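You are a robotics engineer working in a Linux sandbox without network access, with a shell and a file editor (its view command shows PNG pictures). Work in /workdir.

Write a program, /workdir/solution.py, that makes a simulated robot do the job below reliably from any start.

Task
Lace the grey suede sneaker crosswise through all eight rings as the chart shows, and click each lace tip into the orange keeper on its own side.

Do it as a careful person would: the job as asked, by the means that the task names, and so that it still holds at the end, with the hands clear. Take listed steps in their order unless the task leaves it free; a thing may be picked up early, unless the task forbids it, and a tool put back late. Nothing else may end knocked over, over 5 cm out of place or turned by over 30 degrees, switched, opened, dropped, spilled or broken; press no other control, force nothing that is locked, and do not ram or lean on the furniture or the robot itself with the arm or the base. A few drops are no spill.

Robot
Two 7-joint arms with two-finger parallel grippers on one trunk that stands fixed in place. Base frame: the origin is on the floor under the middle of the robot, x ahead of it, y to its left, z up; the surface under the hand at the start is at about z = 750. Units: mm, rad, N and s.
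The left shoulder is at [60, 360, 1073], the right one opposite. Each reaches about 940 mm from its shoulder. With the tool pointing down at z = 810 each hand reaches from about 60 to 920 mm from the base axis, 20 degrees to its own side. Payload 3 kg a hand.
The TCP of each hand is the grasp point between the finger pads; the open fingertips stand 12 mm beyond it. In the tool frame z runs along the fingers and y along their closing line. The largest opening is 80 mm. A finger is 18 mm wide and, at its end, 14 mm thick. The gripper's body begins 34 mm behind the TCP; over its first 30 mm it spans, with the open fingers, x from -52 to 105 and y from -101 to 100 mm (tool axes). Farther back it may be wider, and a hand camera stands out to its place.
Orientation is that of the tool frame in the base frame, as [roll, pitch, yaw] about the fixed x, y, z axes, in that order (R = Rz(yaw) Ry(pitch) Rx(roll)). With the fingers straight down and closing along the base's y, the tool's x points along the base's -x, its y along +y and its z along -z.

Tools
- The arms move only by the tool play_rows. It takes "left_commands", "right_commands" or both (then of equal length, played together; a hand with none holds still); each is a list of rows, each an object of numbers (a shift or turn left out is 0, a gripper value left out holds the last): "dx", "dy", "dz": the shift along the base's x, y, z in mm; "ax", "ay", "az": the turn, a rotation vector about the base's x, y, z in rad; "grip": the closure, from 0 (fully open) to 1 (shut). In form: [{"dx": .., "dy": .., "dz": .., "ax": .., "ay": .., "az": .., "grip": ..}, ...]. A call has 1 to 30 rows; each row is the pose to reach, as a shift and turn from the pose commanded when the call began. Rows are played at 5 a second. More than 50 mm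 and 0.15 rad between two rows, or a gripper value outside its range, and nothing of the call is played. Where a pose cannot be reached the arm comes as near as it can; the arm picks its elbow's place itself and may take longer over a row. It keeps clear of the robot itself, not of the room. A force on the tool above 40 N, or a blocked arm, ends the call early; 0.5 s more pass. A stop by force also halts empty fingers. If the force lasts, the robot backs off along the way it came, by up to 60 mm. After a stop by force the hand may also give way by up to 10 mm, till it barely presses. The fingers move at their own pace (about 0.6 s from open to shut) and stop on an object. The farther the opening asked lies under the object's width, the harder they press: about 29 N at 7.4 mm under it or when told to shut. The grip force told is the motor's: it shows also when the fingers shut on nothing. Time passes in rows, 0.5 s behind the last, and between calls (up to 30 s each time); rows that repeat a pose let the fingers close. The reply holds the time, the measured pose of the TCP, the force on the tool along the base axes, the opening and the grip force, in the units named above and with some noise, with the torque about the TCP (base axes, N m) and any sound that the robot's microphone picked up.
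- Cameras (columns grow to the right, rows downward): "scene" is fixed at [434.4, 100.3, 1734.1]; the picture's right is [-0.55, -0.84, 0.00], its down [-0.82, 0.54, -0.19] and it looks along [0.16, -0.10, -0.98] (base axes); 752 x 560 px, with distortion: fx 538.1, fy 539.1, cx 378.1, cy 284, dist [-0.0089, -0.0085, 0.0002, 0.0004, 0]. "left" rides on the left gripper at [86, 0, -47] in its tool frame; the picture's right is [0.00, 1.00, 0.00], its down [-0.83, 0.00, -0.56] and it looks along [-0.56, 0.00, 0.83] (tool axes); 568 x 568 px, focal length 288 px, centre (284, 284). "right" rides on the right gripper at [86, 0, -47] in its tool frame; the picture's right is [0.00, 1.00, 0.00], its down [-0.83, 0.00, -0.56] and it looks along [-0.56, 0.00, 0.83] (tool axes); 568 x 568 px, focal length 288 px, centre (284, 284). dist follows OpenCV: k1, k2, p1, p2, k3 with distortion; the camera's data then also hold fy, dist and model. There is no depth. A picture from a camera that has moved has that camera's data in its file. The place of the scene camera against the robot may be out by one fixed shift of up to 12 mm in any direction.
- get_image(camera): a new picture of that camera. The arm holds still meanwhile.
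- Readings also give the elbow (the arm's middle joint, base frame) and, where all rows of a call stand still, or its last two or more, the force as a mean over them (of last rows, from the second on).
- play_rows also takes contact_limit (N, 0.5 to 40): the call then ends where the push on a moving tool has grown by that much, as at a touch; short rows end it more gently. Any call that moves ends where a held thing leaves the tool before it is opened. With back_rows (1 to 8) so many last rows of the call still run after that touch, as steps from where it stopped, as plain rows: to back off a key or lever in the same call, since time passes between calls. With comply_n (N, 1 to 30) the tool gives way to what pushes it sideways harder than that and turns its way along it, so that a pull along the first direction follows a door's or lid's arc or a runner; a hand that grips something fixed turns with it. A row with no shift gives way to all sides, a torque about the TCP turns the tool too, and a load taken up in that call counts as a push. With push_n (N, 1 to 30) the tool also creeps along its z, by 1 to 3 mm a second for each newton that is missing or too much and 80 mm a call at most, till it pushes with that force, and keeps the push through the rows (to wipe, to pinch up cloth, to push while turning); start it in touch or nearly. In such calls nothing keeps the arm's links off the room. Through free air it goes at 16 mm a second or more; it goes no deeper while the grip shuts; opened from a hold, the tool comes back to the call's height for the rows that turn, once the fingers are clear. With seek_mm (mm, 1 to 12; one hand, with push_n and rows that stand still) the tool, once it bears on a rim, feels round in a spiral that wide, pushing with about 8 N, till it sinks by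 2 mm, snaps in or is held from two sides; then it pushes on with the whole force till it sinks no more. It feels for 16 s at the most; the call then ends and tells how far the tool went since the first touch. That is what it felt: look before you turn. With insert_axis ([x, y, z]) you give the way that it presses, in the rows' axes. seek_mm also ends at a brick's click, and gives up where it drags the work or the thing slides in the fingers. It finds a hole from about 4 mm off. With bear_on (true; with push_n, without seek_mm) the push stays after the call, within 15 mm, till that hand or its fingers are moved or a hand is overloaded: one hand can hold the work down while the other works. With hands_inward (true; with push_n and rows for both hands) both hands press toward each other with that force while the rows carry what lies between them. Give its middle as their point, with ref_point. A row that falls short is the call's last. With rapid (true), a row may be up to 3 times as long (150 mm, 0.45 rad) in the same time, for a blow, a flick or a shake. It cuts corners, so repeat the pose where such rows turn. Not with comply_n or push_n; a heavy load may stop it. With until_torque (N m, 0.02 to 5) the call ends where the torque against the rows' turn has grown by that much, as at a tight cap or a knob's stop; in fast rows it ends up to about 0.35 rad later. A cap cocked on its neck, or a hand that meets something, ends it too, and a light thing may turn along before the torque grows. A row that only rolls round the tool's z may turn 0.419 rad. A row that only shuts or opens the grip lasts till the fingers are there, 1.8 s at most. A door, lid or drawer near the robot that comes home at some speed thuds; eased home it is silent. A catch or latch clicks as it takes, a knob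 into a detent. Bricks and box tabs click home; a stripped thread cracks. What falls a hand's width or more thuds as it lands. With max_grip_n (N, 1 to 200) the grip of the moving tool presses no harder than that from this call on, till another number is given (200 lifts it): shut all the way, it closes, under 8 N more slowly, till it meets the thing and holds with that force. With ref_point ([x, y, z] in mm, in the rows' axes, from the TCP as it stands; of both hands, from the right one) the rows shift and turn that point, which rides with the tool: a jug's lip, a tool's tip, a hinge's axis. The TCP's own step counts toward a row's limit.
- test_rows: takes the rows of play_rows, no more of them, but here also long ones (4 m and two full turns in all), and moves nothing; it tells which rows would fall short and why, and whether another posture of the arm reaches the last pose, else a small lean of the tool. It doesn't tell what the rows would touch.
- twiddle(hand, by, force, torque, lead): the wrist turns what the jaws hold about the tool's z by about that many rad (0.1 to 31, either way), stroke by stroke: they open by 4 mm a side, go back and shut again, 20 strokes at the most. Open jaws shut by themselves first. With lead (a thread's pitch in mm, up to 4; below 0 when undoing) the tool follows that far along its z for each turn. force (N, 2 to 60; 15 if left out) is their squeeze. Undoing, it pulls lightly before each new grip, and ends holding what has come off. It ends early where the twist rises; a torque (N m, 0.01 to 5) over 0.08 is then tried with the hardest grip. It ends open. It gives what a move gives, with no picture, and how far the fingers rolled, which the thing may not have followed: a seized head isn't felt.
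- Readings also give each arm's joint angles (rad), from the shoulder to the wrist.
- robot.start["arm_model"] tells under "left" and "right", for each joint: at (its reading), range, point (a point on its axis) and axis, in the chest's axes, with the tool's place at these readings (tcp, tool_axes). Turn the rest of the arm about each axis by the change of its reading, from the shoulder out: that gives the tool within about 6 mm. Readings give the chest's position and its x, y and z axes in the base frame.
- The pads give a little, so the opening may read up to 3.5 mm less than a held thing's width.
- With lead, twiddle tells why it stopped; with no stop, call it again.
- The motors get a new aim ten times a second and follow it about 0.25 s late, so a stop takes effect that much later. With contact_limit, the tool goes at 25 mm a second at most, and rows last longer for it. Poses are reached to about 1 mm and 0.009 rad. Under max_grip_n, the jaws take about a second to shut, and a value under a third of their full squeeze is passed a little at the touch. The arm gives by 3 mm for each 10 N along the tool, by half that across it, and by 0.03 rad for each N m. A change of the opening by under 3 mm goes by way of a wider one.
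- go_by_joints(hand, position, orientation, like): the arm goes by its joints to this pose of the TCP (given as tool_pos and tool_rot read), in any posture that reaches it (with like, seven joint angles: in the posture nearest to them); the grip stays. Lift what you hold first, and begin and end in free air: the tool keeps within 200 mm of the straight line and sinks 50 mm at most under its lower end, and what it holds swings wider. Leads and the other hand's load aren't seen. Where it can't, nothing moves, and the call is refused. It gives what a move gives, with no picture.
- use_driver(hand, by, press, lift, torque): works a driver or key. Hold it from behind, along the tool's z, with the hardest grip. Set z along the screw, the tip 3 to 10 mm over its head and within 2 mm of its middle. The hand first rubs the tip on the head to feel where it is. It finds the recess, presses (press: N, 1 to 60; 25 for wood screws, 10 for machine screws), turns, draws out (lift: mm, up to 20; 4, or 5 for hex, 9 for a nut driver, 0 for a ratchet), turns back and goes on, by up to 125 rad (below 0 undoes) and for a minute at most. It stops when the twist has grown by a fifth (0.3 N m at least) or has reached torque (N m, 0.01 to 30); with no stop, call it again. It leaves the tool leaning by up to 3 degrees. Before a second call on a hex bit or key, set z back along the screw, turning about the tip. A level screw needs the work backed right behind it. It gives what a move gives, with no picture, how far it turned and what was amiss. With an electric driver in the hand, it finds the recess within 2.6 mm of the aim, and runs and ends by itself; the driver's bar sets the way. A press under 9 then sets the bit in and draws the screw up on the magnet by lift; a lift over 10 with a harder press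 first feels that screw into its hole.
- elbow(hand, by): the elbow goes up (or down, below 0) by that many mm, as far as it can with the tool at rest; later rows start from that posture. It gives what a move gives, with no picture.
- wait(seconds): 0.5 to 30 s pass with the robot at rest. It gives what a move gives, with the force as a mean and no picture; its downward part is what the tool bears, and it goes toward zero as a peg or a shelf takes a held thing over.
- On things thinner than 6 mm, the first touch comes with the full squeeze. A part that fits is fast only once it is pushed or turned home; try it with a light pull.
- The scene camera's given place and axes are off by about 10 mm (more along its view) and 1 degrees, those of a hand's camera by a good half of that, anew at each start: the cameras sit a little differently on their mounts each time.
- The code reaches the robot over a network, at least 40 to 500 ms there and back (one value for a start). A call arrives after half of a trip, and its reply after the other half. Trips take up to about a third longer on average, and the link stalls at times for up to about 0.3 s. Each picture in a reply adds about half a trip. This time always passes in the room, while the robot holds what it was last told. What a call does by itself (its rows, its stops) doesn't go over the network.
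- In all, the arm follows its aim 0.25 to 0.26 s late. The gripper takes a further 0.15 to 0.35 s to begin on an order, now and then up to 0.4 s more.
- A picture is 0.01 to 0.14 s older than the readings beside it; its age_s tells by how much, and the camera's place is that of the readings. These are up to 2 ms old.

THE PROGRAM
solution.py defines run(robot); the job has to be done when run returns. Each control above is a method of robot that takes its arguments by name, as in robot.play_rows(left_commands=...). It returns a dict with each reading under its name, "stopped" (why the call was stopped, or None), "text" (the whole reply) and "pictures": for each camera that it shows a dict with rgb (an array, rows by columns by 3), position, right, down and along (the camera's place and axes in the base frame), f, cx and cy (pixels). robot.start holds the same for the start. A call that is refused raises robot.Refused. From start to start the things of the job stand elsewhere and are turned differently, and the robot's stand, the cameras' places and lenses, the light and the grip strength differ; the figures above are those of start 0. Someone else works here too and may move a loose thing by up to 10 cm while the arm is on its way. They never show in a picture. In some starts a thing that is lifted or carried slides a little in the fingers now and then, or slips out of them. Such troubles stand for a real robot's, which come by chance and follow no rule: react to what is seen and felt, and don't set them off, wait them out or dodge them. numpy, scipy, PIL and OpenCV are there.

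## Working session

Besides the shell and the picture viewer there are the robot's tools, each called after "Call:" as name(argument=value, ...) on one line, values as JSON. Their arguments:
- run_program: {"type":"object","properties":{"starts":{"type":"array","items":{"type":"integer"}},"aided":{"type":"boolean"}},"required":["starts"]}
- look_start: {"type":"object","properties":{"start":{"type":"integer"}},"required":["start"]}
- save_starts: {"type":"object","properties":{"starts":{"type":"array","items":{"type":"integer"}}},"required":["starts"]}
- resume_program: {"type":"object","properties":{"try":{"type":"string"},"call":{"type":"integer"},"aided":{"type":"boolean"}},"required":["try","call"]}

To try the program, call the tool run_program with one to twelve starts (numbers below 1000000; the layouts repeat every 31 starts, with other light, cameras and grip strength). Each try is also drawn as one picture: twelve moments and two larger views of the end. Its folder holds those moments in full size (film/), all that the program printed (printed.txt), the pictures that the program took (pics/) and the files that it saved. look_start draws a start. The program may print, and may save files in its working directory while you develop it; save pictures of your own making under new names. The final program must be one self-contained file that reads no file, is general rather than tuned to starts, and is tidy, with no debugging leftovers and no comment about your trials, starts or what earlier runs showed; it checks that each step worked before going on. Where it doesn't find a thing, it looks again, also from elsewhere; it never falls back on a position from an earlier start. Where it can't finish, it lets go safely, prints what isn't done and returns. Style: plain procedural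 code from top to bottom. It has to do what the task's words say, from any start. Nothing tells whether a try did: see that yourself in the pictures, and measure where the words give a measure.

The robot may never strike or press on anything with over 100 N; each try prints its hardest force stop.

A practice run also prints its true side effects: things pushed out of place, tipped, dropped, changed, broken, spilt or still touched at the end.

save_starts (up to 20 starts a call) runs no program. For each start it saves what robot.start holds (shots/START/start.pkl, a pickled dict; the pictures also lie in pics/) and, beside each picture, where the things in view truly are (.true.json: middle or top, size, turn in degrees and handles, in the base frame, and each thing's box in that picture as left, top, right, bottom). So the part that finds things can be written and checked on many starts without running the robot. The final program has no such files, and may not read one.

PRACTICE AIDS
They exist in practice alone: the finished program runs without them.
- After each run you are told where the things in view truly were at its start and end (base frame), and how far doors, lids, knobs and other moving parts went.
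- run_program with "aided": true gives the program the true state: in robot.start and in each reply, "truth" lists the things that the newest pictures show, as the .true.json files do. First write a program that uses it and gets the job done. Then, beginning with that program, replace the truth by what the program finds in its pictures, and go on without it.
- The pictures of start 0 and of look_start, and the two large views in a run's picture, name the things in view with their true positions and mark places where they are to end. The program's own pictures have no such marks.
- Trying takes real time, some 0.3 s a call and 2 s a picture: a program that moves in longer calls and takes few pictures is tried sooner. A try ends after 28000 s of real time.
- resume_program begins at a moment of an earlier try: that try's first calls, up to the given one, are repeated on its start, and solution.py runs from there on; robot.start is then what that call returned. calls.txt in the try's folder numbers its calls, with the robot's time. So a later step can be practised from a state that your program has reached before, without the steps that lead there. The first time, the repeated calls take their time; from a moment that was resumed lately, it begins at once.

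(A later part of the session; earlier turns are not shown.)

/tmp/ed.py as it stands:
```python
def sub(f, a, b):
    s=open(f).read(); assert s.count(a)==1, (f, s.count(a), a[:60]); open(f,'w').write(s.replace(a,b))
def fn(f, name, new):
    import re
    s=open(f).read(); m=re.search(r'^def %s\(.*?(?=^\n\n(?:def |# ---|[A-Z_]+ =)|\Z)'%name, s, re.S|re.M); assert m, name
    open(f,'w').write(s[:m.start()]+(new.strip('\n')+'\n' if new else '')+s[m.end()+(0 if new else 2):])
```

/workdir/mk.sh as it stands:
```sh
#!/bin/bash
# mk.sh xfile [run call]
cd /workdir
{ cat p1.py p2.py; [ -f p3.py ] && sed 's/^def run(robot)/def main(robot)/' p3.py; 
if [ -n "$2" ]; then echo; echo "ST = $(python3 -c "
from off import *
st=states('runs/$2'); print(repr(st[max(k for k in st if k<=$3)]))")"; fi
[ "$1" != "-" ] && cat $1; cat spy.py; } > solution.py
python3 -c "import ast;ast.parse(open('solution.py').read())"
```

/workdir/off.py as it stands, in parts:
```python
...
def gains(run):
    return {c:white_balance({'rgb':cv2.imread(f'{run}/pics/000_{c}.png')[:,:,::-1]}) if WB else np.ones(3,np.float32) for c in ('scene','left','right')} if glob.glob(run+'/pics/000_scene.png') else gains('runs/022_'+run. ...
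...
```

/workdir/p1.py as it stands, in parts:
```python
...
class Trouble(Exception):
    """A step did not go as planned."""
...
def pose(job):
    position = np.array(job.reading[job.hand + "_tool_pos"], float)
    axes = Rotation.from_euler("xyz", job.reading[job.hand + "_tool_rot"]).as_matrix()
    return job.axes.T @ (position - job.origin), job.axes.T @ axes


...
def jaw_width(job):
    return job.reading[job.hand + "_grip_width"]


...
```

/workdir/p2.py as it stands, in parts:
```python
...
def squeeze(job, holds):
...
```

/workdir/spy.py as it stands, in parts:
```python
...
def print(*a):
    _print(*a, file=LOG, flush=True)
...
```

```bash
cd /workdir && sed -n 283,545p p2.py
```

```text
        if sunk < 14 and cost < least and in_reach(job, position, axes) and body_is_clear(position + sunk * UP, axes, margin=3):
            cost += 60 * blocked_share(tip, position, axes, opening) * (tip.middle[2] < 8)
            if cost < least:
                position[2] += max(-1.0 - fingers[:, 2].min(), 0)
                best, least = (position, axes, opening), cost
    return best


def lower_fingers(job, position, axes, short):
    """Come down gently; a touch may stop the fingers `short` of the place and no more."""
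    for _ in range(4):
        touched = travel(job, (position, axes), step=2, contact_limit=3, may_stop=True)
        push = job.reading[job.hand + "_force"][2]
        if touched or push > 2 or -0.8 < pose(job)[0][2] - position[2] < 0.6:
            break
    now, _ = pose(job)
    if now[2] > position[2] + short:
        raise Trouble("something is in the way of the fingers")
    if push > 1.5:
        travel(job, (now + 0.3 * push * UP, axes))


def in_hand(tip, position, axes):
    """Where a tip will sit, in the tool's frame, once the fingers have closed on it at this pose."""
    nose, axis = axes.T @ (tip.nose - position), axes.T @ tip.axis
    from_nose = np.clip((nose - [0, 0, 9]) @ axis, 0, TIP_LENGTH)
    in_jaws = unit(axis * [1, 0, 1])
    return make_tip((nose - from_nose * axis) * [1, 0, 1] + from_nose * in_jaws, in_jaws)


def close_softly(job):
    play(job, [{"grip": 1.0}], max_grip_n=7)


def squeeze(job, holds):
    for force in (200, 25, 200, 25) if holds is holds_tip else (18,):
        play(job, [{"grip": 1.0}] * 2, max_grip_n=force)
        if not holds(job):
            raise Trouble("the fingers did not close on what they came for")
        if job.reading[job.hand + "_gripper_force"] > 16:
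            break


def pinch(job, end, holds, position, axes, opening, short=2.8):
    """Come down on this end's tip or lace and take hold of it."""
    on_table = position[2] < 20
    end.misses += 1
    above = position - (15 if on_table else 25) * axes[:, 2]
    now, now_axes = pose(job)
    near = np.linalg.norm((now - position)[:2]) < 75 and now_axes[:, 0] @ axes[:, 0] > 0.7
    hop(job, above, axes, opening=opening, height=max(above[2] + 15, now[2]) if near else None)
    settle(job, above, axes, tolerance=1.2)
    if on_table and opening > 14:
        # The fingers reach farther as they close, so most of the closing is done off the table.
        lower_fingers(job, position + 2.2 * UP, axes, short - 1)
        set_opening(job, 11)
    for _ in range(3):
        lower_fingers(job, position, axes, short)
        height = pose(job)[0][2]
        close_softly(job)
        if not on_table or holds is holds_lace or pose(job)[0][2] < height + 1.1:
            break
        set_opening(job, 11)
    else:
        raise Trouble("the fingers ride up on the tip")
    squeeze(job, holds)
    end.misses = 0


def grip_tip(job, end, position, axes, opening, short=2.8):
    pinch(job, end, holds_tip, position, axes, opening, short)
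    job.held = in_hand(end.tip, *pose(job))


def holding(job, nose, axes):
    """The pose that puts the held tip's nose at a point."""
    return nose - axes @ job.held.nose, axes


def release(job, end, opening):
    position, axes = pose(job)
    end.tip = make_tip(position + axes @ job.held.nose, axes @ job.held.axis)
    job.held = None
    set_opening(job, opening)


def laying_pose(job, held, spot):
    """The pose that lays a tip, so held, at a spot; the hand leans where that helps it to reach."""
    axes = hand_axes(spot.axis * np.sign(held.axis[0] + 0.05))
    choices = []
    for lean in (0, 6, -6, 12, -12, 18, -18):
        leaning = axes @ about([0, 1, 0], lean)
        lowest = np.r_[grid((-PAD_HALF, PAD_HALF), (0,), (FINGER_END,)), [held.nose, held.rear] - TIP_RADIUS * leaning[2]] @ leaning[2]
        position = np.r_[(spot.nose - leaning @ held.nose)[:2], 1.2 - lowest.min()]
        cost = max(wrist_distance(job, position, leaning), WRIST_REACH - 15) + 10 * max(abs(leaning[2] @ held.axis), 0.25)
        choices.append((cost, position, leaning))
    return min(choices, key=lambda choice: choice[0])[1:]


def free_spot(job, end, ring, distance, held, upright=False):
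    """Look over the table beside a ring and choose where a tip can be laid and taken again.

    Slack lace pushes a tip on, so there has to be more table and more reach ahead of it;
    an end that is laid far out springs straight in time.
    """
    side = np.sign(ring[1])
    place = np.array([-75.0, side * (170 if upright else 70 + 0.6 * distance), 200 + 0.25 * distance])
    axes = easy_axes(job, place, (-side if upright else side) * LEFT, 45)
    hop(job, brought_in_reach(job, place, axes), axes)
    view = look(job)
    along, across = np.arange(-420, 241, 2), side * np.arange(0, 461, 2)
    bare = sample(view, table_mask(view), grid(along, across, (2,))).reshape(len(along), len(across)) > 0.5
    table = ndimage.binary_closing(bare, iterations=4)
    bare, table = (2 * ndimage.distance_transform_edt(np.pad(mask, 1))[1:-1, 1:-1] for mask in (bare, table))

    def lack(room, point, needed):
        return max(needed - room[int((point[0] + 420) / 2), int(abs(point[1]) / 2)], 0)

    def overreach(tip):
        return max(wrist_distance(job, *rear_grasp_pose(tip, upright)) - WRIST_REACH + 5, 0)

    choices = []
    for away, bearing, bend in grid(range(90, int(max(distance, 200)) + 1, 10), range(-66, 31, 6), range(-45, 46, 15)):
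        rear = ring * [1, 1, 0] + away * about(UP, -side * bearing) @ (side * LEFT) + TIP_RADIUS * UP
        heading = about(UP, -side * (bearing + bend)) @ (side * LEFT)
        tip = make_tip(rear + TIP_LENGTH * heading, heading)
        pushed_on = make_tip(tip.nose + np.clip(distance - 100, 10, 45) * heading, heading)
        cost = (lack(bare, tip.rear, 42) ** 2 / 2 + lack(bare, tip.nose, 24) ** 2 + lack(table, pushed_on.nose, 32) ** 2) / 10
        cost += overreach(pushed_on) / 6 + max(90 - np.linalg.norm(tip.middle - job.ends[-end.home].tip.middle), 0) ** 2 / 800
        if distance > 200:
            at_rest = straightened(tip, side)
            cost += lack(table, at_rest.nose, 65) ** 2 / 150 + overreach(at_rest) / 10
        if not lack(table, tip.nose, 12):
            choices.append((cost + (abs(away - distance) / 30) ** 1.5 + abs(bearing) / 25 + (bend / 20) ** 2, tip))
    for _, tip in sorted(choices, key=lambda choice: choice[0]):
        poses = [laying_pose(job, held, tip), rear_grasp_pose(tip, upright)]
        if all(in_reach(job, p + 8 * level(p - shoulder(job)), a) and body_is_clear(p, a, margin=12) for p, a in poses):
            return tip
    raise Trouble("there is no free place on the table")


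def lay_down(job, end, spot, run_in=0.0):
    """Carry the held tip to a spot on the table, trailing the lace behind it; nearer if the lace holds it back."""
    ring = row_point(end.rings, end.side)
    position, axes = laying_pose(job, job.held, spot)
    if job.held.axis[0] < 0:
        run_in = 0.0  # the camera is on the shoe's side of the fingers
    for nearer in (0, 0, 15, 15, 25):
        position = position + nearer * level(ring - position)
        low = position + 12 * UP - (np.clip(abs(position[1]) - 125, 0, run_in) + 6) * spot.axis
        over = brought_in_reach(job, np.r_[(low - 15 * spot.axis)[:2], np.clip(pose(job)[0][2] - 10, low[2], job.travel_height)], axes)
        stops = [(over, axes), (low, axes), (position + 8 * UP - 3 * spot.axis, axes)]
        if not travel(job, *stops, step=6, contact_limit=3.5, may_stop=True):
            travel(job, (position, axes), step=3, contact_limit=4, may_stop=True)
            break
        now, now_axes = pose(job)
        travel(job, (now + 8 * level(ring - now) + 10 * UP, now_axes), step=4)
    release(job, end, 14)
    position, axes = pose(job)
    travel(job, (position + 30 * UP, axes), step=15)


def shift_tip(job, end):
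    """Take a tip from wherever it lies to a free spot on its side of the shoe; returns whether there was a way to take it."""
    grasp = plan_any_grasp(job, end.tip, end.misses)
    if grasp is None:
        return False
    position, axes, opening = grasp
    held = in_hand(end.tip, position, axes)
    spot = free_spot(job, end, row_point(end.rings, end.side), resting_distance(end), held, is_due_for_keeper(job, end))
    grip_tip(job, end, position, axes, opening, short=3 if lies_on_table(end.tip) else 6)
    travel(job, (brought_in_reach(job, np.r_[position[:2], job.travel_height + 10], axes), axes), step=5, contact_limit=5)
    lay_down(job, end, spot, run_in=70)
    return True


def views_beside_shoe(job, side):
    place = np.array([-80.0, side * 160, 235.0])
    axes = easy_axes(job, place, side * LEFT, 45)
    views = []
    for shift in ([0, 0, 0], [-45, 40, 0], [-45, -40, 0]):
        hop(job, brought_in_reach(job, place, axes) + axes @ shift, axes, opening=80)
        views.append(look(job))
    return views


def area_map(mask, window):
    """For each place, the area of the mask within a window round it."""
    return cv2.filter2D(mask.astype(np.float32), -1, window.astype(np.float32))


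def distance_to_line(points, start, stop):
    """Distance, as seen from above, of points from the line between two others."""
    offsets, line = (points - start)[..., :2], (stop - start)[:2]
    return np.linalg.norm(offsets - np.clip(offsets @ line / (line @ line), 0, 1)[..., None] * line, axis=-1)


def lace_pinches(job, end, views, side, height):
    """Place, direction and opening of the pinches on this end's lace at one height: best on one strand, far along toward its tip."""
    points = grid(range(-380, 161), side * np.arange(361), (height,)).reshape(-1, 361, 3)
    bare = np.max([sample(view, table_mask(view), points) for view in views], axis=0) > 0.5
    lace = ~bare & (ndimage.distance_transform_edt(ndimage.distance_transform_edt(~bare) < 12) >= 17)
    other = job.ends[-end.home]
    from_ring, from_tip, from_other = (np.linalg.norm(points - point, axis=2) for point in (
        row_point(end.rings, end.side), end.tip.rear, other.tip.middle))
    pieces, _ = ndimage.label(ndimage.binary_dilation(lace, iterations=5))
    others = ndimage.binary_dilation(lace & np.isin(pieces, pieces[from_other < 20]), iterations=30)
    lace &= ~others | (side == end.side)
    if is_laced(other) and not other.clicked:
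        lace &= distance_to_line(points, row_point(4, other.side), straightened(other.tip, other.side).nose) > 28
    merit = from_ring - 0.6 * from_tip - 300 * others + np.minimum(from_other, 80)
    window = grid(range(-52, 53), side * np.arange(-52, 53), (0,)).reshape(105, 105, 3)
    choices = []
    for yaw, opening in itertools.product(range(0, 180, 15), (16, 26, 44, 66) if height < 5 else (26,)):
        along, across, _ = (window @ about(UP, yaw)).transpose(2, 0, 1)
        under_fingers = (abs(along) < 12) & (abs(abs(across) - opening / 2 - 6) < 10)
        front, back = (area_map(lace, (abs(along - edge) < 2) & (abs(across) < opening / 2 - 4)) for edge in (7, -7))
        fits = (np.minimum(front, back) > 8) & (area_map(~bare, under_fingers) < 6)
        choices += [(merit[i, j] - opening - front[i, j] - back[i, j] - height, points[i, j], yaw, opening)
                    for i, j in 3 * np.argwhere(fits[::3, ::3])]
    return choices


def plan_lace_pinch(job, end, side):
    """A grasp on this end's lace, on the table or in the air on one side of the shoe, or None."""
    views = views_beside_shoe(job, side)
    choices = [choice for height in range(2, 75, 9) for choice in lace_pinches(job, end, views, side, height)]
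    grasps = []
    for _, point, yaw, opening in sorted(choices, key=lambda choice: -choice[0]):
        position = np.r_[point[:2], max(point[2] + 2, FINGER_END - 1)]
        for axes in (hand_axes(way * about(UP, yaw) @ HEEL) for way in (side, -side)):
            new = len(grasps) < 3 and all(np.linalg.norm(position - grasp[0]) > 40 for grasp in grasps)
            if new and in_reach(job, position, axes) and body_is_clear(position, axes, margin=6):
                grasps.append((position, axes, opening))
    return grasps[end.misses // 3 % len(grasps)] if grasps else None


def heap_place(nose):
    """Where slack lace can fall beside the shoe, well away from a tip laid with its nose at this point."""
    across = max(abs(nose[1]) - 135, 100)
    along = np.sqrt(max(135 ** 2 - (abs(nose[1]) - across) ** 2, 0))
    return np.array([nose[0] + np.copysign(along, -100 - nose[0]), np.copysign(across, nose[1]), 0.0])


def haul_lace(job, end):
    """Lift this end's lace until the tip hangs and let the tip down first; a long end's slack is trailed away from it.

    Returns whether there was any lace to take.
    """
    grasp = plan_lace_pinch(job, end, end.side) or plan_lace_pinch(job, end, -end.side)
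    if grasp is None:
        return False
    position, axes, _ = grasp
    ring, behind, laced = row_point(end.rings, end.side), free_length(end), is_laced(end)

    def over(point, height):
        height = min(height, ring[2] + 0.95 * behind)
        outward = min(np.linalg.norm((point - ring)[:2]), np.sqrt(max(behind ** 2 - (height - ring[2]) ** 2, 0)))
        place = brought_in_reach(job, np.r_[(ring + outward * level(point - ring))[:2], height], axes)
        return place + max(10 - body_room(place, axes, 12), 0) * UP, axes

    spot = free_spot(job, end, ring, resting_distance(end) if laced else 140, make_tip(np.array([33.0, 0, 10]), HEEL), laced)
    pinch(job, end, holds_lace, *grasp)
```

```bash
cd /workdir && cat p3.py; cat spy.py; ls runs | tail -30; cat runs/034_start124/printed.txt
```

```text
# ---------------------------------------------------------------- the job

def free_tip(job, end, seen):
    """Bring a tip that lies badly onto the open table, by the tip itself or, after misses, by its lace."""
    on_shoe = end.drawn and end.tip.middle[2] > 15
    ways = [haul_lace] if not seen else [haul_lace, shift_tip] if (end.misses + 2 * on_shoe) % 3 == 2 else [shift_tip, haul_lace]
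    if not any(way(job, end) for way in ways):
        end.misses = 0
        raise Trouble("a lace tip lies where the hand cannot take it" if seen else "a lace tip is not to be seen")


def next_step(job, end):
    """Look at this end's tip and do the next thing that its place calls for."""
    unwind_shoulder(job)
    tip = find_tip(job, end)
    if tip is None:
        return free_tip(job, end, seen=False)
    if end.entered and lies_in_ring(tip, end.rings + 1, -end.side):
        return draw_out(job, end)
    if end.entered and -end.side * tip.rear[1] > ROWS[0, 1]:
        count_ring(end, 1)
    end.entered = False
    upright = is_due_for_keeper(job, end)
    grasp = plan_rear_grasp(job, tip, upright) if end.misses < 2 else None
    if grasp is None:
        return free_tip(job, end, seen=True)
    if end.rings == 4 and not upright:
        parking = free_spot(job, end, row_point(4, end.side), free_length(end) - 60, in_hand(tip, *grasp[:2]), upright=True)
    grip_tip(job, end, *grasp)
    if end.drawn:
        position, axes = pose(job)
        travel(job, (brought_in_reach(job, np.r_[position[:2], 150.0], axes), axes), step=12)
    else:
        # The first end's long first loop would fall on the other end, so part of it waits for the next ring.
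        draw_slack(job, end, spare=140.0 if end.home == 1 and end.rings == 1 else 0.0)
        end.drawn = True
    if end.rings == 4 and upright:
        click_in(job, end)
    elif end.rings == 4:
        lay_down(job, end, parking, run_in=60)
    elif upright:
        lay_down(job, end, free_spot(job, end, row_point(end.rings, end.side), resting_distance(end), job.held))
    else:
        put_through(job, end)


def let_go(job, end):
    """After a mishap: lay down a tip that is still held, or note where it has fallen, and rise clear."""
    job.reading = listen(job, job.robot.wait(seconds=1))
    if job.held is not None and holds_tip(job):
        try:
            spot = free_spot(job, end, row_point(end.rings, end.side), resting_distance(end), job.held, is_laced(end))
            lay_down(job, end, spot, run_in=70)
        except (Trouble, job.robot.Refused) as trouble:
            print(f"The tip could not be laid down: {trouble}.")
    if job.held is not None:
        release(job, end, 14)
        if not end.entered:
            below = np.r_[end.tip.middle[:2], shoe_height(end.tip.middle) + TIP_RADIUS]
            end.tip = make_tip(below + TIP_LENGTH / 2 * level(end.tip.axis), level(end.tip.axis))
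    set_opening(job, 14)
    position, axes = pose(job)
    travel(job, (brought_in_reach(job, position - 30 * axes[:, 2], axes), axes), step=8, may_stop=True)


def unfinished_end(job):
    """The left end is laced first; then the right end is laced and clicked in, and the left one last."""
    left, right = job.ends[1], job.ends[-1]
    return left if not is_laced(left) else right if not right.clicked else left if not left.clicked else None


def loose_end(side):
    """An end of the lace before any ring; its tip is first looked for on the table beside the toe."""
    beside_toe = make_tip(np.array([ROWS[0, 0] - TIP_LENGTH, side * 130, TIP_RADIUS]), -HEEL)
    return SimpleNamespace(home=side, side=side, tip=beside_toe, rings=0, entered=False, drawn=True, clicked=False, misses=0)


def lace_shoe(job):
    mishaps = 0
    for _ in range(MOST_STEPS):
        end = unfinished_end(job)
        if end is None or mishaps > MOST_MISHAPS:
            break
        try:
            next_step(job, end)
            if unfinished_end(job) is None:
                check_keeper(job)
        except (Trouble, job.robot.Refused) as trouble:
            print(f"Trying again: {trouble}.")
            mishaps += 1
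            try:
                let_go(job, end)
                if unfinished_end(job):
                    measure_shoe(job)
            except (Trouble, job.robot.Refused) as trouble:
                print(f"While recovering: {trouble}.")


def withdraw(job):
    """Open the fingers and take the hand clear of the shoe and the lace."""
    job.held = None
    try:
        set_opening(job, 14)
        park(job, job.hand)
    except (Trouble, job.robot.Refused) as trouble:
        print(f"The arm could not be drawn back: {trouble}.")


def report(job):
    if not job.ends:
        print("Not done: the lacing was not begun.")
    for side, end in job.ends.items():
        if not end.clicked:
            print(f"Not done: the {SIDE_NAMES[side]} end is through {end.rings} of its 4 rings, and its tip is not in the keeper.")


def run(robot):
    job = SimpleNamespace(robot=robot, reading=robot.start, hand="left", shoulder=shoulder_place(robot, "left"),
                          origin=TABLE_HEIGHT * UP, axes=np.eye(3), mount=np.zeros(6), held=None, ends={},
                          heard="", travel_height=TRAVEL_HEIGHT,
                          gains={camera: white_balance(picture) for camera, picture in robot.start["pictures"].items()})
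    try:
        choose_arm(job)
        calibrate(job)
        job.ends = {side: loose_end(side) for side in SIDE_NAMES}
        lace_shoe(job)
    except (Trouble, robot.Refused) as trouble:
        print(f"Giving up: {trouble}.")
    withdraw(job)
    report(job)


# ======================= development logging =======================
import inspect, pickle, traceback, time
np.set_printoptions(precision=1, suppress=True, linewidth=220)
LOG = open('log.txt', 'w')
DEV = SimpleNamespace(n=0, job=None)
_print = print
def print(*a):
    _print(*a, file=LOG, flush=True)
def state():
    j = DEV.job
    def tp(t): return None if t is None else (t.nose.tolist(), t.axis.tolist())
    return dict(hand=j.hand, shoulder=j.shoulder.tolist(), origin=j.origin.tolist(), axes=j.axes.tolist(), mount=j.mount.tolist(), held=tp(j.held), travel_height=j.travel_height, gains={c: g.tolist() for c, g in j.gains.items()},
                ends={s: {k: (tp(v) if k == 'tip' else (v.item() if isinstance(v, np.generic) else v)) for k, v in vars(e).items()} for s, e in getattr(j, 'ends', {}).items()})
def restore(robot, st):
    def tp(t): return None if t is None else make_tip(np.array(t[0]), np.array(t[1]))
    job = SimpleNamespace(robot=robot, reading=robot.wait(seconds=0.5), hand=st['hand'], held=tp(st['held']), heard='', travel_height=st.get('travel_height', 165.), **{k: np.array(st[k]) for k in ('shoulder', 'origin', 'axes', 'mount')})
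    job.gains = {c: np.array(g, np.float32) for c, g in st['gains'].items()}
    job.ends = {s: SimpleNamespace(**{k: (tp(v) if k == 'tip' else v) for k, v in e.items()}) for s, e in st['ends'].items()}
    return job
STATES = open('states.txt', 'w')
class Spy:
    def __init__(s, robot): s.r = robot; s.start = robot.start; s.Refused = robot.Refused
    def __getattr__(s, name):
        def call(**kw):
            names = []
            f = inspect.currentframe().f_back
            while f and f.f_code.co_name != 'run':
                if 'job' in f.f_locals: DEV.job = f.f_locals['job']
                if f.f_code.co_name not in ('play', 'travel', 'look', '<listcomp>', 'main', 'hop', 'next_step', 'lace_shoe'): names.append(f.f_code.co_name)
                f = f.f_back
            if DEV.job: _print(DEV.n, repr(state()), file=STATES, flush=True)
            r = getattr(s.r, name)(**kw); DEV.n += 1; j = DEV.job
            tag = '<'.join(names[:3])
            if name == 'get_image':
                tr = [((j.axes.T @ (np.array(t['centre']) - j.origin)).round().tolist(), t.get('tilt')) for t in r.get('truth') or [] if 'tip' in t['name']] if j else ''
                print(DEV.n, 'PIC', tag, tr)
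            elif j and j.hand + '_tool_pos' in r:
                h = j.hand; p, R = pose(SimpleNamespace(**{**vars(j), 'reading': r}))
                extra = [l for l in r['text'].split('\n') if l and not l.startswith(('left', 'right', 'chest', 'clock', 'stops so far'))]
                print(DEV.n, 't%.0f' % r['clock'], tag, 'p', p, 'az %.0f' % np.degrees(np.arctan2(R[1, 0], R[0, 0])), 'F', j.axes.T @ r[h + '_force'], 'w', r[h + '_grip_width'], 'g', r[h + '_gripper_force'], 'q %.1f,%.1f,%.1f,%.1f' % tuple(r[h + '_joint angles'][i] for i in (0, 1, 2, 6)), r['stopped'] or '', extra or '')
            return r
        return call
_settle = settle
def settle(job, position, axes, point=np.zeros(3), tolerance=0.7):
    _settle(job, position, axes, point, tolerance); p, R = pose(job)
    print('   settled', p + R @ point - position - axes @ point, np.degrees(Rotation.from_matrix(R @ axes.T).as_rotvec()))
_find_tip = find_tip
def find_tip(job, end):
    t = _find_tip(job, end)
    if t is None: return print('   NOTIP', end.home)
    print('   TIP', end.home, 'rings', end.rings, 'nose', t.nose, 'mid', t.middle, 'axis', (t.axis * 100).round(), 'len %.1f' % t.length); return t
_grip_tip = grip_tip
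def grip_tip(job, *a, **k):
    _grip_tip(job, *a, **k); print('   HELD', job.held.nose, (job.held.axis * 100).round())
def run(robot):
    try: main(Spy(robot))
    except Exception:
        _print(traceback.format_exc()[-120:]); print(traceback.format_exc())
    _print('calls', DEV.n, 'cpu %.0f' % time.process_time())
_draw_slack = draw_slack
def draw_slack(job, end, **a):
    r = _draw_slack(job, end, **a); p, R = pose(job)
    print('   DRAWN', end.rings, 'len %.0f' % np.linalg.norm(p + R @ job.held.rear - row_point(end.rings, end.side)))
    return r
_follow_shoe = follow_shoe
def follow_shoe(job, view):
    o, a = job.origin, job.axes; m = _follow_shoe(job, view)
    print('   shoe', a.T @ (job.origin - o), '%.1f' % min(m, 999)); return m
_seen_hold = seen_hold
def seen_hold(job, view, gripped):
    t = _seen_hold(job, view, gripped); print('hold %.1f' % ((t.nose - gripped.nose) @ gripped.axis / 0.8)); return t
_report = report
def report(job):
    _report(job); _print([(e.rings, e.clicked) for e in job.ends.values()])
MOST_MISHAPS = 6
032_start81
032_start86
032_start87
032_start88
032_start89
032_start91
033_start101
033_start105
033_start107
033_start109
033_start110
033_start112
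033_start114
033_start115
033_start121
033_start123
033_start94
033_start96
034_start124
034_start126
034_start128
034_start129
034_start131
034_start132
034_start133
034_start134
034_start135
034_start137
034_start149
034_start153
Trying again: the fingers did not close on what they came for.
Trying again: a lace tip is not to be seen.
Trying again: a lace tip lies where the hand cannot take it.
Trying again: a lace tip lies where the hand cannot take it.
Trying again: a lace tip lies where the hand cannot take it.
Trying again: a lace tip lies where the hand cannot take it.
Trying again: a lace tip lies where the hand cannot take it.
Trying again: a lace tip lies where the hand cannot take it.
Trying again: a lace tip lies where the hand cannot take it.
Trying again: a lace tip lies where the hand cannot take it.
Trying again: a lace tip lies where the hand cannot take it.
Trying again: a lace tip lies where the hand cannot take it.
Trying again: a lace tip lies where the hand cannot take it.
Trying again: a lace tip lies where the hand cannot take it.
Trying again: a lace tip lies where the hand cannot take it.
Not done: the left end is through 4 of its 4 rings, and its tip is not in the keeper.
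Not done: the right end is through 4 of its 4 rings, and its tip is not in the keeper.
```

```bash
cd /workdir && ls runs/034_start124 runs/034_start124/film; ls runs/034_start124/pics | wc -l; ls x_*.py; cat fp.py; cat zoom.py; cat off.py; cat brief.py
```

```text
runs/034_start124:
calls.txt
film
film.png
pics
printed.txt
solution.py

runs/034_start124/film:
00_0s.png
01_76s.png
02_125s.png
03_263s.png
04_518s.png
05_793s.png
06_981s.png
07_1342s.png
08_1833s.png
09_2377s.png
10_2636s.png
11_3079s.png
1158
x_short.py
import sys,glob,os,cv2,numpy as np
# fp.py RUN_start cols scale call ... : pictures of a try without log
run='runs/'+sys.argv[1]; cols=int(sys.argv[2]); s=float(sys.argv[3])
ns=[int(l.split()[0]) for l in open(run+'/calls.txt') if 'get_image' in l]
fs=sorted((f for f in glob.glob(run+'/pics/*.png') if not os.path.basename(f).startswith('000')),key=lambda f:int(os.path.basename(f).split('_')[0]))
ims=[]
for a in sys.argv[4:]:
    n=min(ns,key=lambda k:abs(k-int(a))); im=cv2.resize(cv2.imread(fs[ns.index(n)])[:500,:568],None,fx=s,fy=s,interpolation=cv2.INTER_AREA)
    im=(255*(im/255.)**0.8).astype(np.uint8); cv2.putText(im,str(n),(4,16),0,.55,(0,255,255),2); ims.append(im)
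while len(ims)%cols: ims.append(ims[0]*0)
cv2.imwrite('/tmp/m.png',np.vstack([np.hstack(ims[i:i+cols]) for i in range(0,len(ims),cols)]))
import sys,glob,cv2,numpy as np,os
# zoom.py RUN:START[:k] ... : the laced part of the k-th last hand picture, enlarged
ims=[]
for a in sys.argv[1:]:
    r,s,*k=a.split(':'); run=f'runs/{r}_start{s}'
    f=[p for p in sorted(glob.glob(run+'/pics/*.png'),key=lambda p:int(os.path.basename(p).split('_')[0])) if 'scene' not in p][-int(k[0]) if k else -1]
    im=cv2.imread(f); b,g,r_=cv2.split(im.astype(float)); o=(r_>1.7*g)&(r_>2.2*b)&(r_>50); y,x=np.argwhere(o).mean(0).astype(int)
    im=cv2.copyMakeBorder(im,300,300,300,300,0)[y+300-230:y+300+70,x+300-130:x+300+130]
    im=cv2.resize(im,None,fx=2,fy=2,interpolation=cv2.INTER_CUBIC); im=(255*(im/255.)**0.7).astype(np.uint8); cv2.putText(im,a,(4,16),0,.55,(0,255,255),2); ims.append(im)
while len(ims)%3: ims.append(ims[0]*0)
cv2.imwrite('/tmp/m.png',np.vstack([np.hstack(ims[i:i+3]) for i in range(0,len(ims),3)]))
"""offline helpers: load the program and the pictures of a run"""
import json,glob,ast,sys,cv2,numpy as np
exec(open('/workdir/p1.py').read()+open('/workdir/p2.py').read())
np.set_printoptions(precision=1,suppress=True,linewidth=200)
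import functools
@functools.cache
def states(run):
    return {int(l.split(' ',1)[0]):ast.literal_eval(l.split(' ',1)[1].replace('np.True_','True').replace('np.False_','False')) for l in open(f'{run}/states.txt')}
def job_at(run,n):
    st=states(run); st=st[max(k for k in st if k<=n)]
    tp=lambda t: None if t is None else make_tip(np.array(t[0]),np.array(t[1]))
    job=SimpleNamespace(hand=st['hand'],held=tp(st['held']),travel_height=165.,**{k:np.array(st[k]) for k in('shoulder','origin','axes','mount')})
    job.ends={s:SimpleNamespace(**{k:(tp(v) if k=='tip' else v) for k,v in e.items()}) for s,e in st['ends'].items()}
    job.gains=gains(run)
    return job
import functools
@functools.cache
def gains(run):
    return {c:white_balance({'rgb':cv2.imread(f'{run}/pics/000_{c}.png')[:,:,::-1]}) if WB else np.ones(3,np.float32) for c in ('scene','left','right')} if glob.glob(run+'/pics/000_scene.png') else gains('runs/022_'+run.split('_')[1])
WB=True
def pic_file(run,n):
    ns=[int(l.split()[0]) for l in open(f'{run}/log.txt') if ' PIC ' in l[:10]]
    fs=sorted((f for f in glob.glob(f'{run}/pics/*.png') if not f.split('/')[-1].startswith('000')),key=lambda f:int(f.split('/')[-1].split('_')[0]))
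    return fs[ns.index(n)]
def view_at(run,n):
    job=job_at(run,n-1); f=pic_file(run,n); p=json.load(open(f[:-3]+'json')); p['rgb']=cv2.imread(f)[:,:,::-1]
    v=remounted(as_view(job,{'pictures':{job.hand:p}},job.hand),job.mount); v.rgb=p['rgb']; return v
import sys,re
run=sys.argv[1]; lo=int(sys.argv[2]) if len(sys.argv)>2 else 0; hi=int(sys.argv[3]) if len(sys.argv)>3 else 9999; full=len(sys.argv)>4
n=0; truth=''
for l in open(f'runs/{run}/log.txt'):
    l=re.sub(r'\s+',' ',l.strip()).replace('[ ','[').replace(' ]',']')
    m=re.match(r'(\d+) (\S+) (.*)',l)
    if m: n=int(m[1])
    if not lo<=n<=hi or l.startswith(('settled','File','~','^','Traceback','draw ')): continue
    if m and m[2]=='PIC':
        truth=l[l.find('['):].replace('.0','').replace(', ',' ')
        if full: print(n,'PIC',truth)
        continue
    if m:
        f=re.search(r'F \[(.*?)\]',l); F=max(abs(float(x)) for x in f[1].split())
        if not(full and 'settle<' not in l or F>2.2 or 'stopped' in l or 'heard' in l): continue
        l=re.sub(r'<lace_step|<find_tip|<grip_tip|<draw_slack| q7? \S+','',l); l=re.sub(r'stopped in row (\d+) \(\w+ hand\): (.{22}).*',r'STOP\1 \2',l)
        print(l[:150])
    elif not full and l.startswith(('HELD',)): pass
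    else: print(n,re.sub(r' mid \[.*?\]','',l)[:110], truth if l.startswith('TIP') and '-t' in sys.argv else '')
```

```bash
cd /workdir && python3 - <<'E'
import cv2,glob,numpy as np
fs=sorted(glob.glob('runs/034_start124/film/*.png'))
im=cv2.imread(fs[-1]); print(im.shape)
im=cv2.imread('runs/034_start124/film.png'); print(im.shape)
h=im.shape[0]; cv2.imwrite('/tmp/m.png',im[int(h*0.55):])
E
```

```text
(400, 640, 3)
(1000, 1280, 3)
```

View /tmp/m.png

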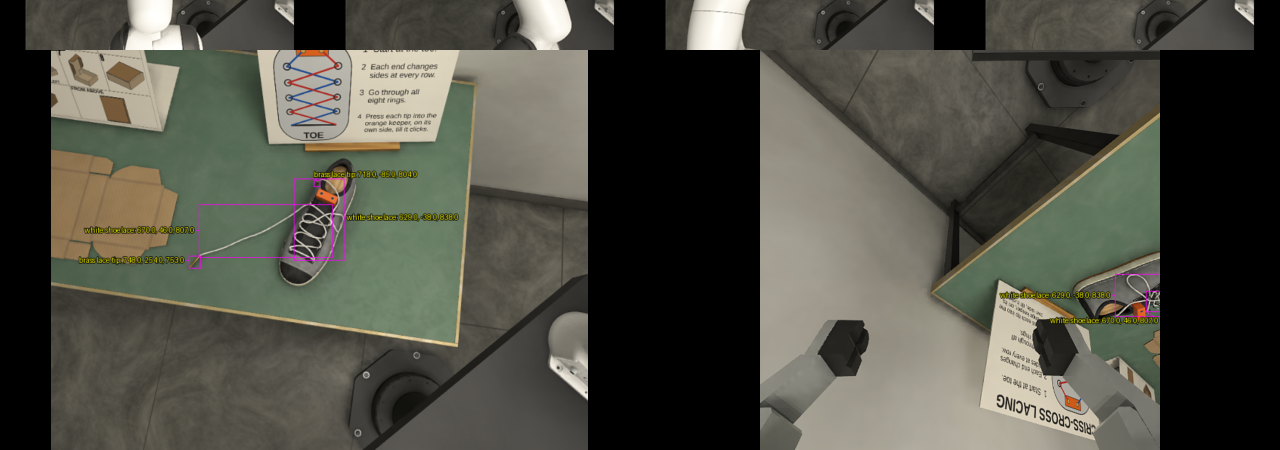

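```bash
cd /workdir && for d in runs/0[23]*; do [ -f $d/log.txt ] && grep -H -B3 "slipped out\|has slid" $d/log.txt | grep -v "settled\|PIC" | sed 's/runs\///; s/\/log.txt//' | cut -c1-170 | tail -2; done 2>/dev/null | head -90
```

```text
020_start12-hold -inf
020_start12:Trying again: the tip has slid in the fingers.
022_start9-hold -10.0
022_start9:Trying again: the tip has slid in the fingers.
031_start41-571 t1126  p [-133.7  262.7   25.8] az -88 F [0.2 0.1 0.8] w 0.0 g 34.0 q 0.6,0.9,-0.4,1.2 stopped in row 3 (left hand): the held thing left the tool; the com
031_start41:Trying again: the tip slipped out of the fingers.
032_start62-386 t734 put_through p [-66.8  -5.8 131.1] az 87 F [-0.2  1.   0.1] w 3.8 g 40.6 q 0.9,0.6,-0.4,-2.7  
032_start62:Trying again: the tip has slid in the fingers.
032_start69-573 t1414 draw_slack<draw_slack p [-124.9 -161.8  159.8] az 46 F [ 0.1  0.1 -0.6] w 2.5 g 20.6 q 0.9,-0.0,-0.7,-3.1  
032_start69:Trying again: the tip slipped out of the fingers.
032_start81-739 t1438 press_home<click_in p [  2.1 -26.1 149.8] az 100 F [-0.4  0.5  0.1] w 0.0 g 15.6 q 1.0,0.7,-0.3,-0.7 stopped in row 8 (left hand): the held thing le
032_start81:Trying again: the tip slipped out of the fingers.
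032_start88-527 t1005  p [-117.8  312.3   27.6] az -73 F [-0.6 -0.3  1.2] w 0.0 g 25.8 q 0.3,1.0,-0.3,1.4 stopped in row 3 (left hand): the held thing left the tool; the 
032_start88:Trying again: the tip slipped out of the fingers.
033_start110-521 t1056 draw_slack<draw_slack p [-173.7 -130.6   18.9] az 21 F [-0.9 -1.   3.6] w 0.2 g 34.5 q 0.8,0.9,0.3,-2.2 stopped in row 3 (left hand): the held thin
033_start110:Trying again: the tip slipped out of the fingers.
033_start123-531 t1079 draw_slack<draw_slack p [ -62.2 -127.7  412.9] az 85 F [-0.6  0.5  0. ] w 0.1 g 24.7 q 0.7,0.3,-0.2,-2.0 stopped in row 10 (left hand): the force o
033_start123:Trying again: the tip slipped out of the fingers.
```

```bash
cd /workdir && cat ev.py; cat endsheet.py; cat mp.py; grep -h "Trying again" runs/03[0-4]*/log.txt runs/034*/printed.txt | sort | uniq -c | sort -rn
```

```text
import sys,re
# events only
for run in sys.argv[1:]:
    print('==',run); n=0; out=[]; last=None
    for l in open(f'runs/{run}/log.txt'):
        l=re.sub(r'\s+',' ',l.strip()).replace('[ ','[').replace(' ]',']')
        m=re.match(r'(\d+) (\S+) (\S*)',l)
        if m:
            n=int(m[1]); tag=m[3].split('<')[0]
            if 'stopped in' in l and 'left the tool' not in l:
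                p=[round(float(x)) for x in re.search(r'p \[(.*?)\]',l)[1].split()]; hard='at 40 N (' in l
                if hard or not(tag in('lower_fingers','lay_down') and p[2]<(16 if tag=='lower_fingers' else 19) or tag=='draw_slack'): out.append(f"{n}:{tag[:6]}!{'40N' if hard else ''}({','.join(map(str,p))})")
            h=re.search(r"heard: ([^']*)",l)
            if h: out.append(f'{n}:{h[1]}')
            if m[2]=='PIC' and m[3].startswith(('lace_on_table','views_beside')) and (not out or out[-1]!='HAUL'): out.append('HAUL')
            if tag=='free_spot' and 'shift_tip' in m[3] and m[2]=='PIC' or m[2]=='PIC' and m[3].startswith('free_spot<shift'): out.append('SHIFT')
        elif l.startswith('TIP'):
            m=re.match(r'TIP (\S+) rings (\d) nose \[(.*?)\]',l); p=[round(float(x)) for x in m[3].split()]
            ring=p[2]>60 and 34<abs(p[1])<52
            t=f"{'A' if m[1]=='1' else 'B'}{m[2]}"+('r' if ring else f"({p[0]},{p[1]}{','+str(p[2]) if abs(p[2]-2)>3 else ''})")
            out.append(t if ring and '-n' not in sys.argv else f'{n}:{t}')
        elif l.startswith('NOTIP'): out.append(f'{n}:NOTIP')
        elif l.startswith('DRAWN'):
            d=int(l.split()[-1])-(0,536,465,394,323)[int(l.split()[1])]
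            if abs(d)>6 and abs(d+146)>4: out.append('len%+d'%d)
        elif l.startswith('shoe') and float(l.split()[-1])>2.5: out.append('shoe'+l.split()[-1])
        elif l.startswith(('Trying','While','The ','Not done','Giving')) or l.startswith('unseen') and '[]' not in l or 'Error' in l: out.append(f"**{n}:{l.replace('Trying again: ','')[:50]}**")
    print(' '.join(out))
import sys,glob,cv2,numpy as np,json,os
# endsheet.py RUN : the program's last hand-camera picture of each try
ims=[]
for run in sorted(glob.glob('runs/%s_*'%sys.argv[1])):
    f=[p for p in sorted(glob.glob(run+'/pics/*.png'),key=lambda p:int(os.path.basename(p).split('_')[0])) if 'scene' not in p][-1]
    im=cv2.imread(f)[0:400,84:484].copy(); cv2.putText(im,run[5:],(4,16),0,.55,(0,255,255),2); ims.append(im)
while len(ims)%4: ims.append(ims[0]*0)
cv2.imwrite('/tmp/m.png',np.vstack([np.hstack(ims[i:i+4]) for i in range(0,len(ims),4)]))
import sys
from off import *
# mp.py cols scale crop run:n ...
cols=int(sys.argv[1]); sc=float(sys.argv[2]); crop=sys.argv[3]; ims=[]
for a in sys.argv[4:]:
    r,s,n=a.split(':'); run=f'runs/{r}_start{s}'
    ns=[int(l.split()[0]) for l in open(f'{run}/log.txt') if ' PIC ' in l[:10]]; n=min(ns,key=lambda k:abs(k-int(n)))
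    im=cv2.imread(pic_file(run,n))
    if crop!='-': c=list(map(int,crop.split(','))); im=im[c[1]:c[3],c[0]:c[2]]
    im=(255*(im/255.)**0.7).astype(np.uint8)
    im=cv2.resize(im,None,fx=sc,fy=sc,interpolation=cv2.INTER_CUBIC if sc>1 else cv2.INTER_AREA); cv2.putText(im,f'{s}:{n}',(4,18),0,.6,(0,255,255),2); ims.append(im)
h=max(i.shape[0] for i in ims); w=max(i.shape[1] for i in ims)
out=np.zeros((h*-(-len(ims)//cols),w*cols,3),np.uint8)
for k,i in enumerate(ims): out[k//cols*h:k//cols*h+i.shape[0],k%cols*w:k%cols*w+i.shape[1]]=i
cv2.imwrite('/tmp/m.png',out)
     23 Trying again: something is in the way of the fingers.
     23 Trying again: a lace tip lies where the hand cannot take it.
     10 Trying again: the fingers did not close on what they came for.
      7 Trying again: the tip slipped out of the fingers.
      5 Trying again: the keeper could not be measured.
      3 Trying again: the tip does not click into the keeper.
      2 Trying again: a lace tip is not to be seen.
      1 Trying again: the tip has slid in the fingers.
      1 Trying again: the other end's tip was taken.
```

```bash
cd /workdir && for i in 1 2 3; do cp p$i.py old/p${i}_034.py; done && python3 - <<'E'
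import sys; sys.path.insert(0,'/tmp')
from ed import *
sub('p2.py','''def squeeze(job, holds):
''','''def squeeze(job, holds):
    """Firm up a soft grip; lace caught in place of a tip is not squeezed, as it may stick in the pads."""
    if holds is holds_tip and jaw_width(job) < 3.15:
        raise Trouble("the fingers have missed the tip")
''')
E
cat > x_drop.py <<'E'

_play = play
DROPS = SimpleNamespace(rng=None, n=0)
def play(job, rows, **options):
    if DROPS.rng is None:
        DROPS.rng = np.random.default_rng(int(job.gains['left'][0] * 1e6))
    if job.held is not None and len(rows) > 3 and DROPS.n < 4:
        k = int(DROPS.rng.integers(1, len(rows)))
        r = rows[k - 1]
        p = pose(job)[0] + job.axes.T @ np.array([r.get('dx', 0), r.get('dy', 0), r.get('dz', 0)])
        near = abs(p[1]) < 90
        if DROPS.rng.random() < len(rows) / (450 if near else 2500):
            stopped = _play(job, rows[:k], **options)
            if stopped:
                return stopped
            _play(job, [{'grip': 0.86}] * 3)
            _play(job, [{'grip': 1.0}] * 3)
            DROPS.n += 1
            print('The DROP', pose(job)[0].round(), inspect.stack()[2].function)
            return None
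    return _play(job, rows, **options)
E
sed -i 's/^MOST_MISHAPS = 6/MOST_MISHAPS = 9/' spy.py
sed -i "s/'play', 'travel', 'look'/'play', '_play', 'travel', 'look'/" spy.py
./mk.sh x_drop.py; awk '{print $2}' runs/033_start94/calls.txt | head -3; head -c 600 runs/033_start94/calls.txt
```

```text
2.8
5.0
5.0
1 2.8 s play_rows
2 5.0 s play_rows
3 5.0 s get_image
4 6.7 s play_rows
5 6.7 s get_image
6 9.7 s play_rows
7 9.8 s get_image
8 11.2 s play_rows
9 11.2 s get_image
10 14.0 s play_rows
11 14.1 s get_image
12 17.3 s play_rows
13 17.3 s get_image
14 18.7 s play_rows
15 18.8 s get_image
16 21.0 s play_rows
17 21.0 s get_image
18 22.9 s play_rows
19 26.7 s play_rows
20 26.7 s get_image
21 28.3 s play_rows
22 28.4 s get_image
23 29.9 s play_rows
24 29.9 s get_image
25 31.5 s play_rows
26 31.6 s get_image
27 33.9 s play_rows
28 34.9 s play_rows
29 37.0 s play_rows
30 38.2 s play_rows
31 39.6 s play_r
```

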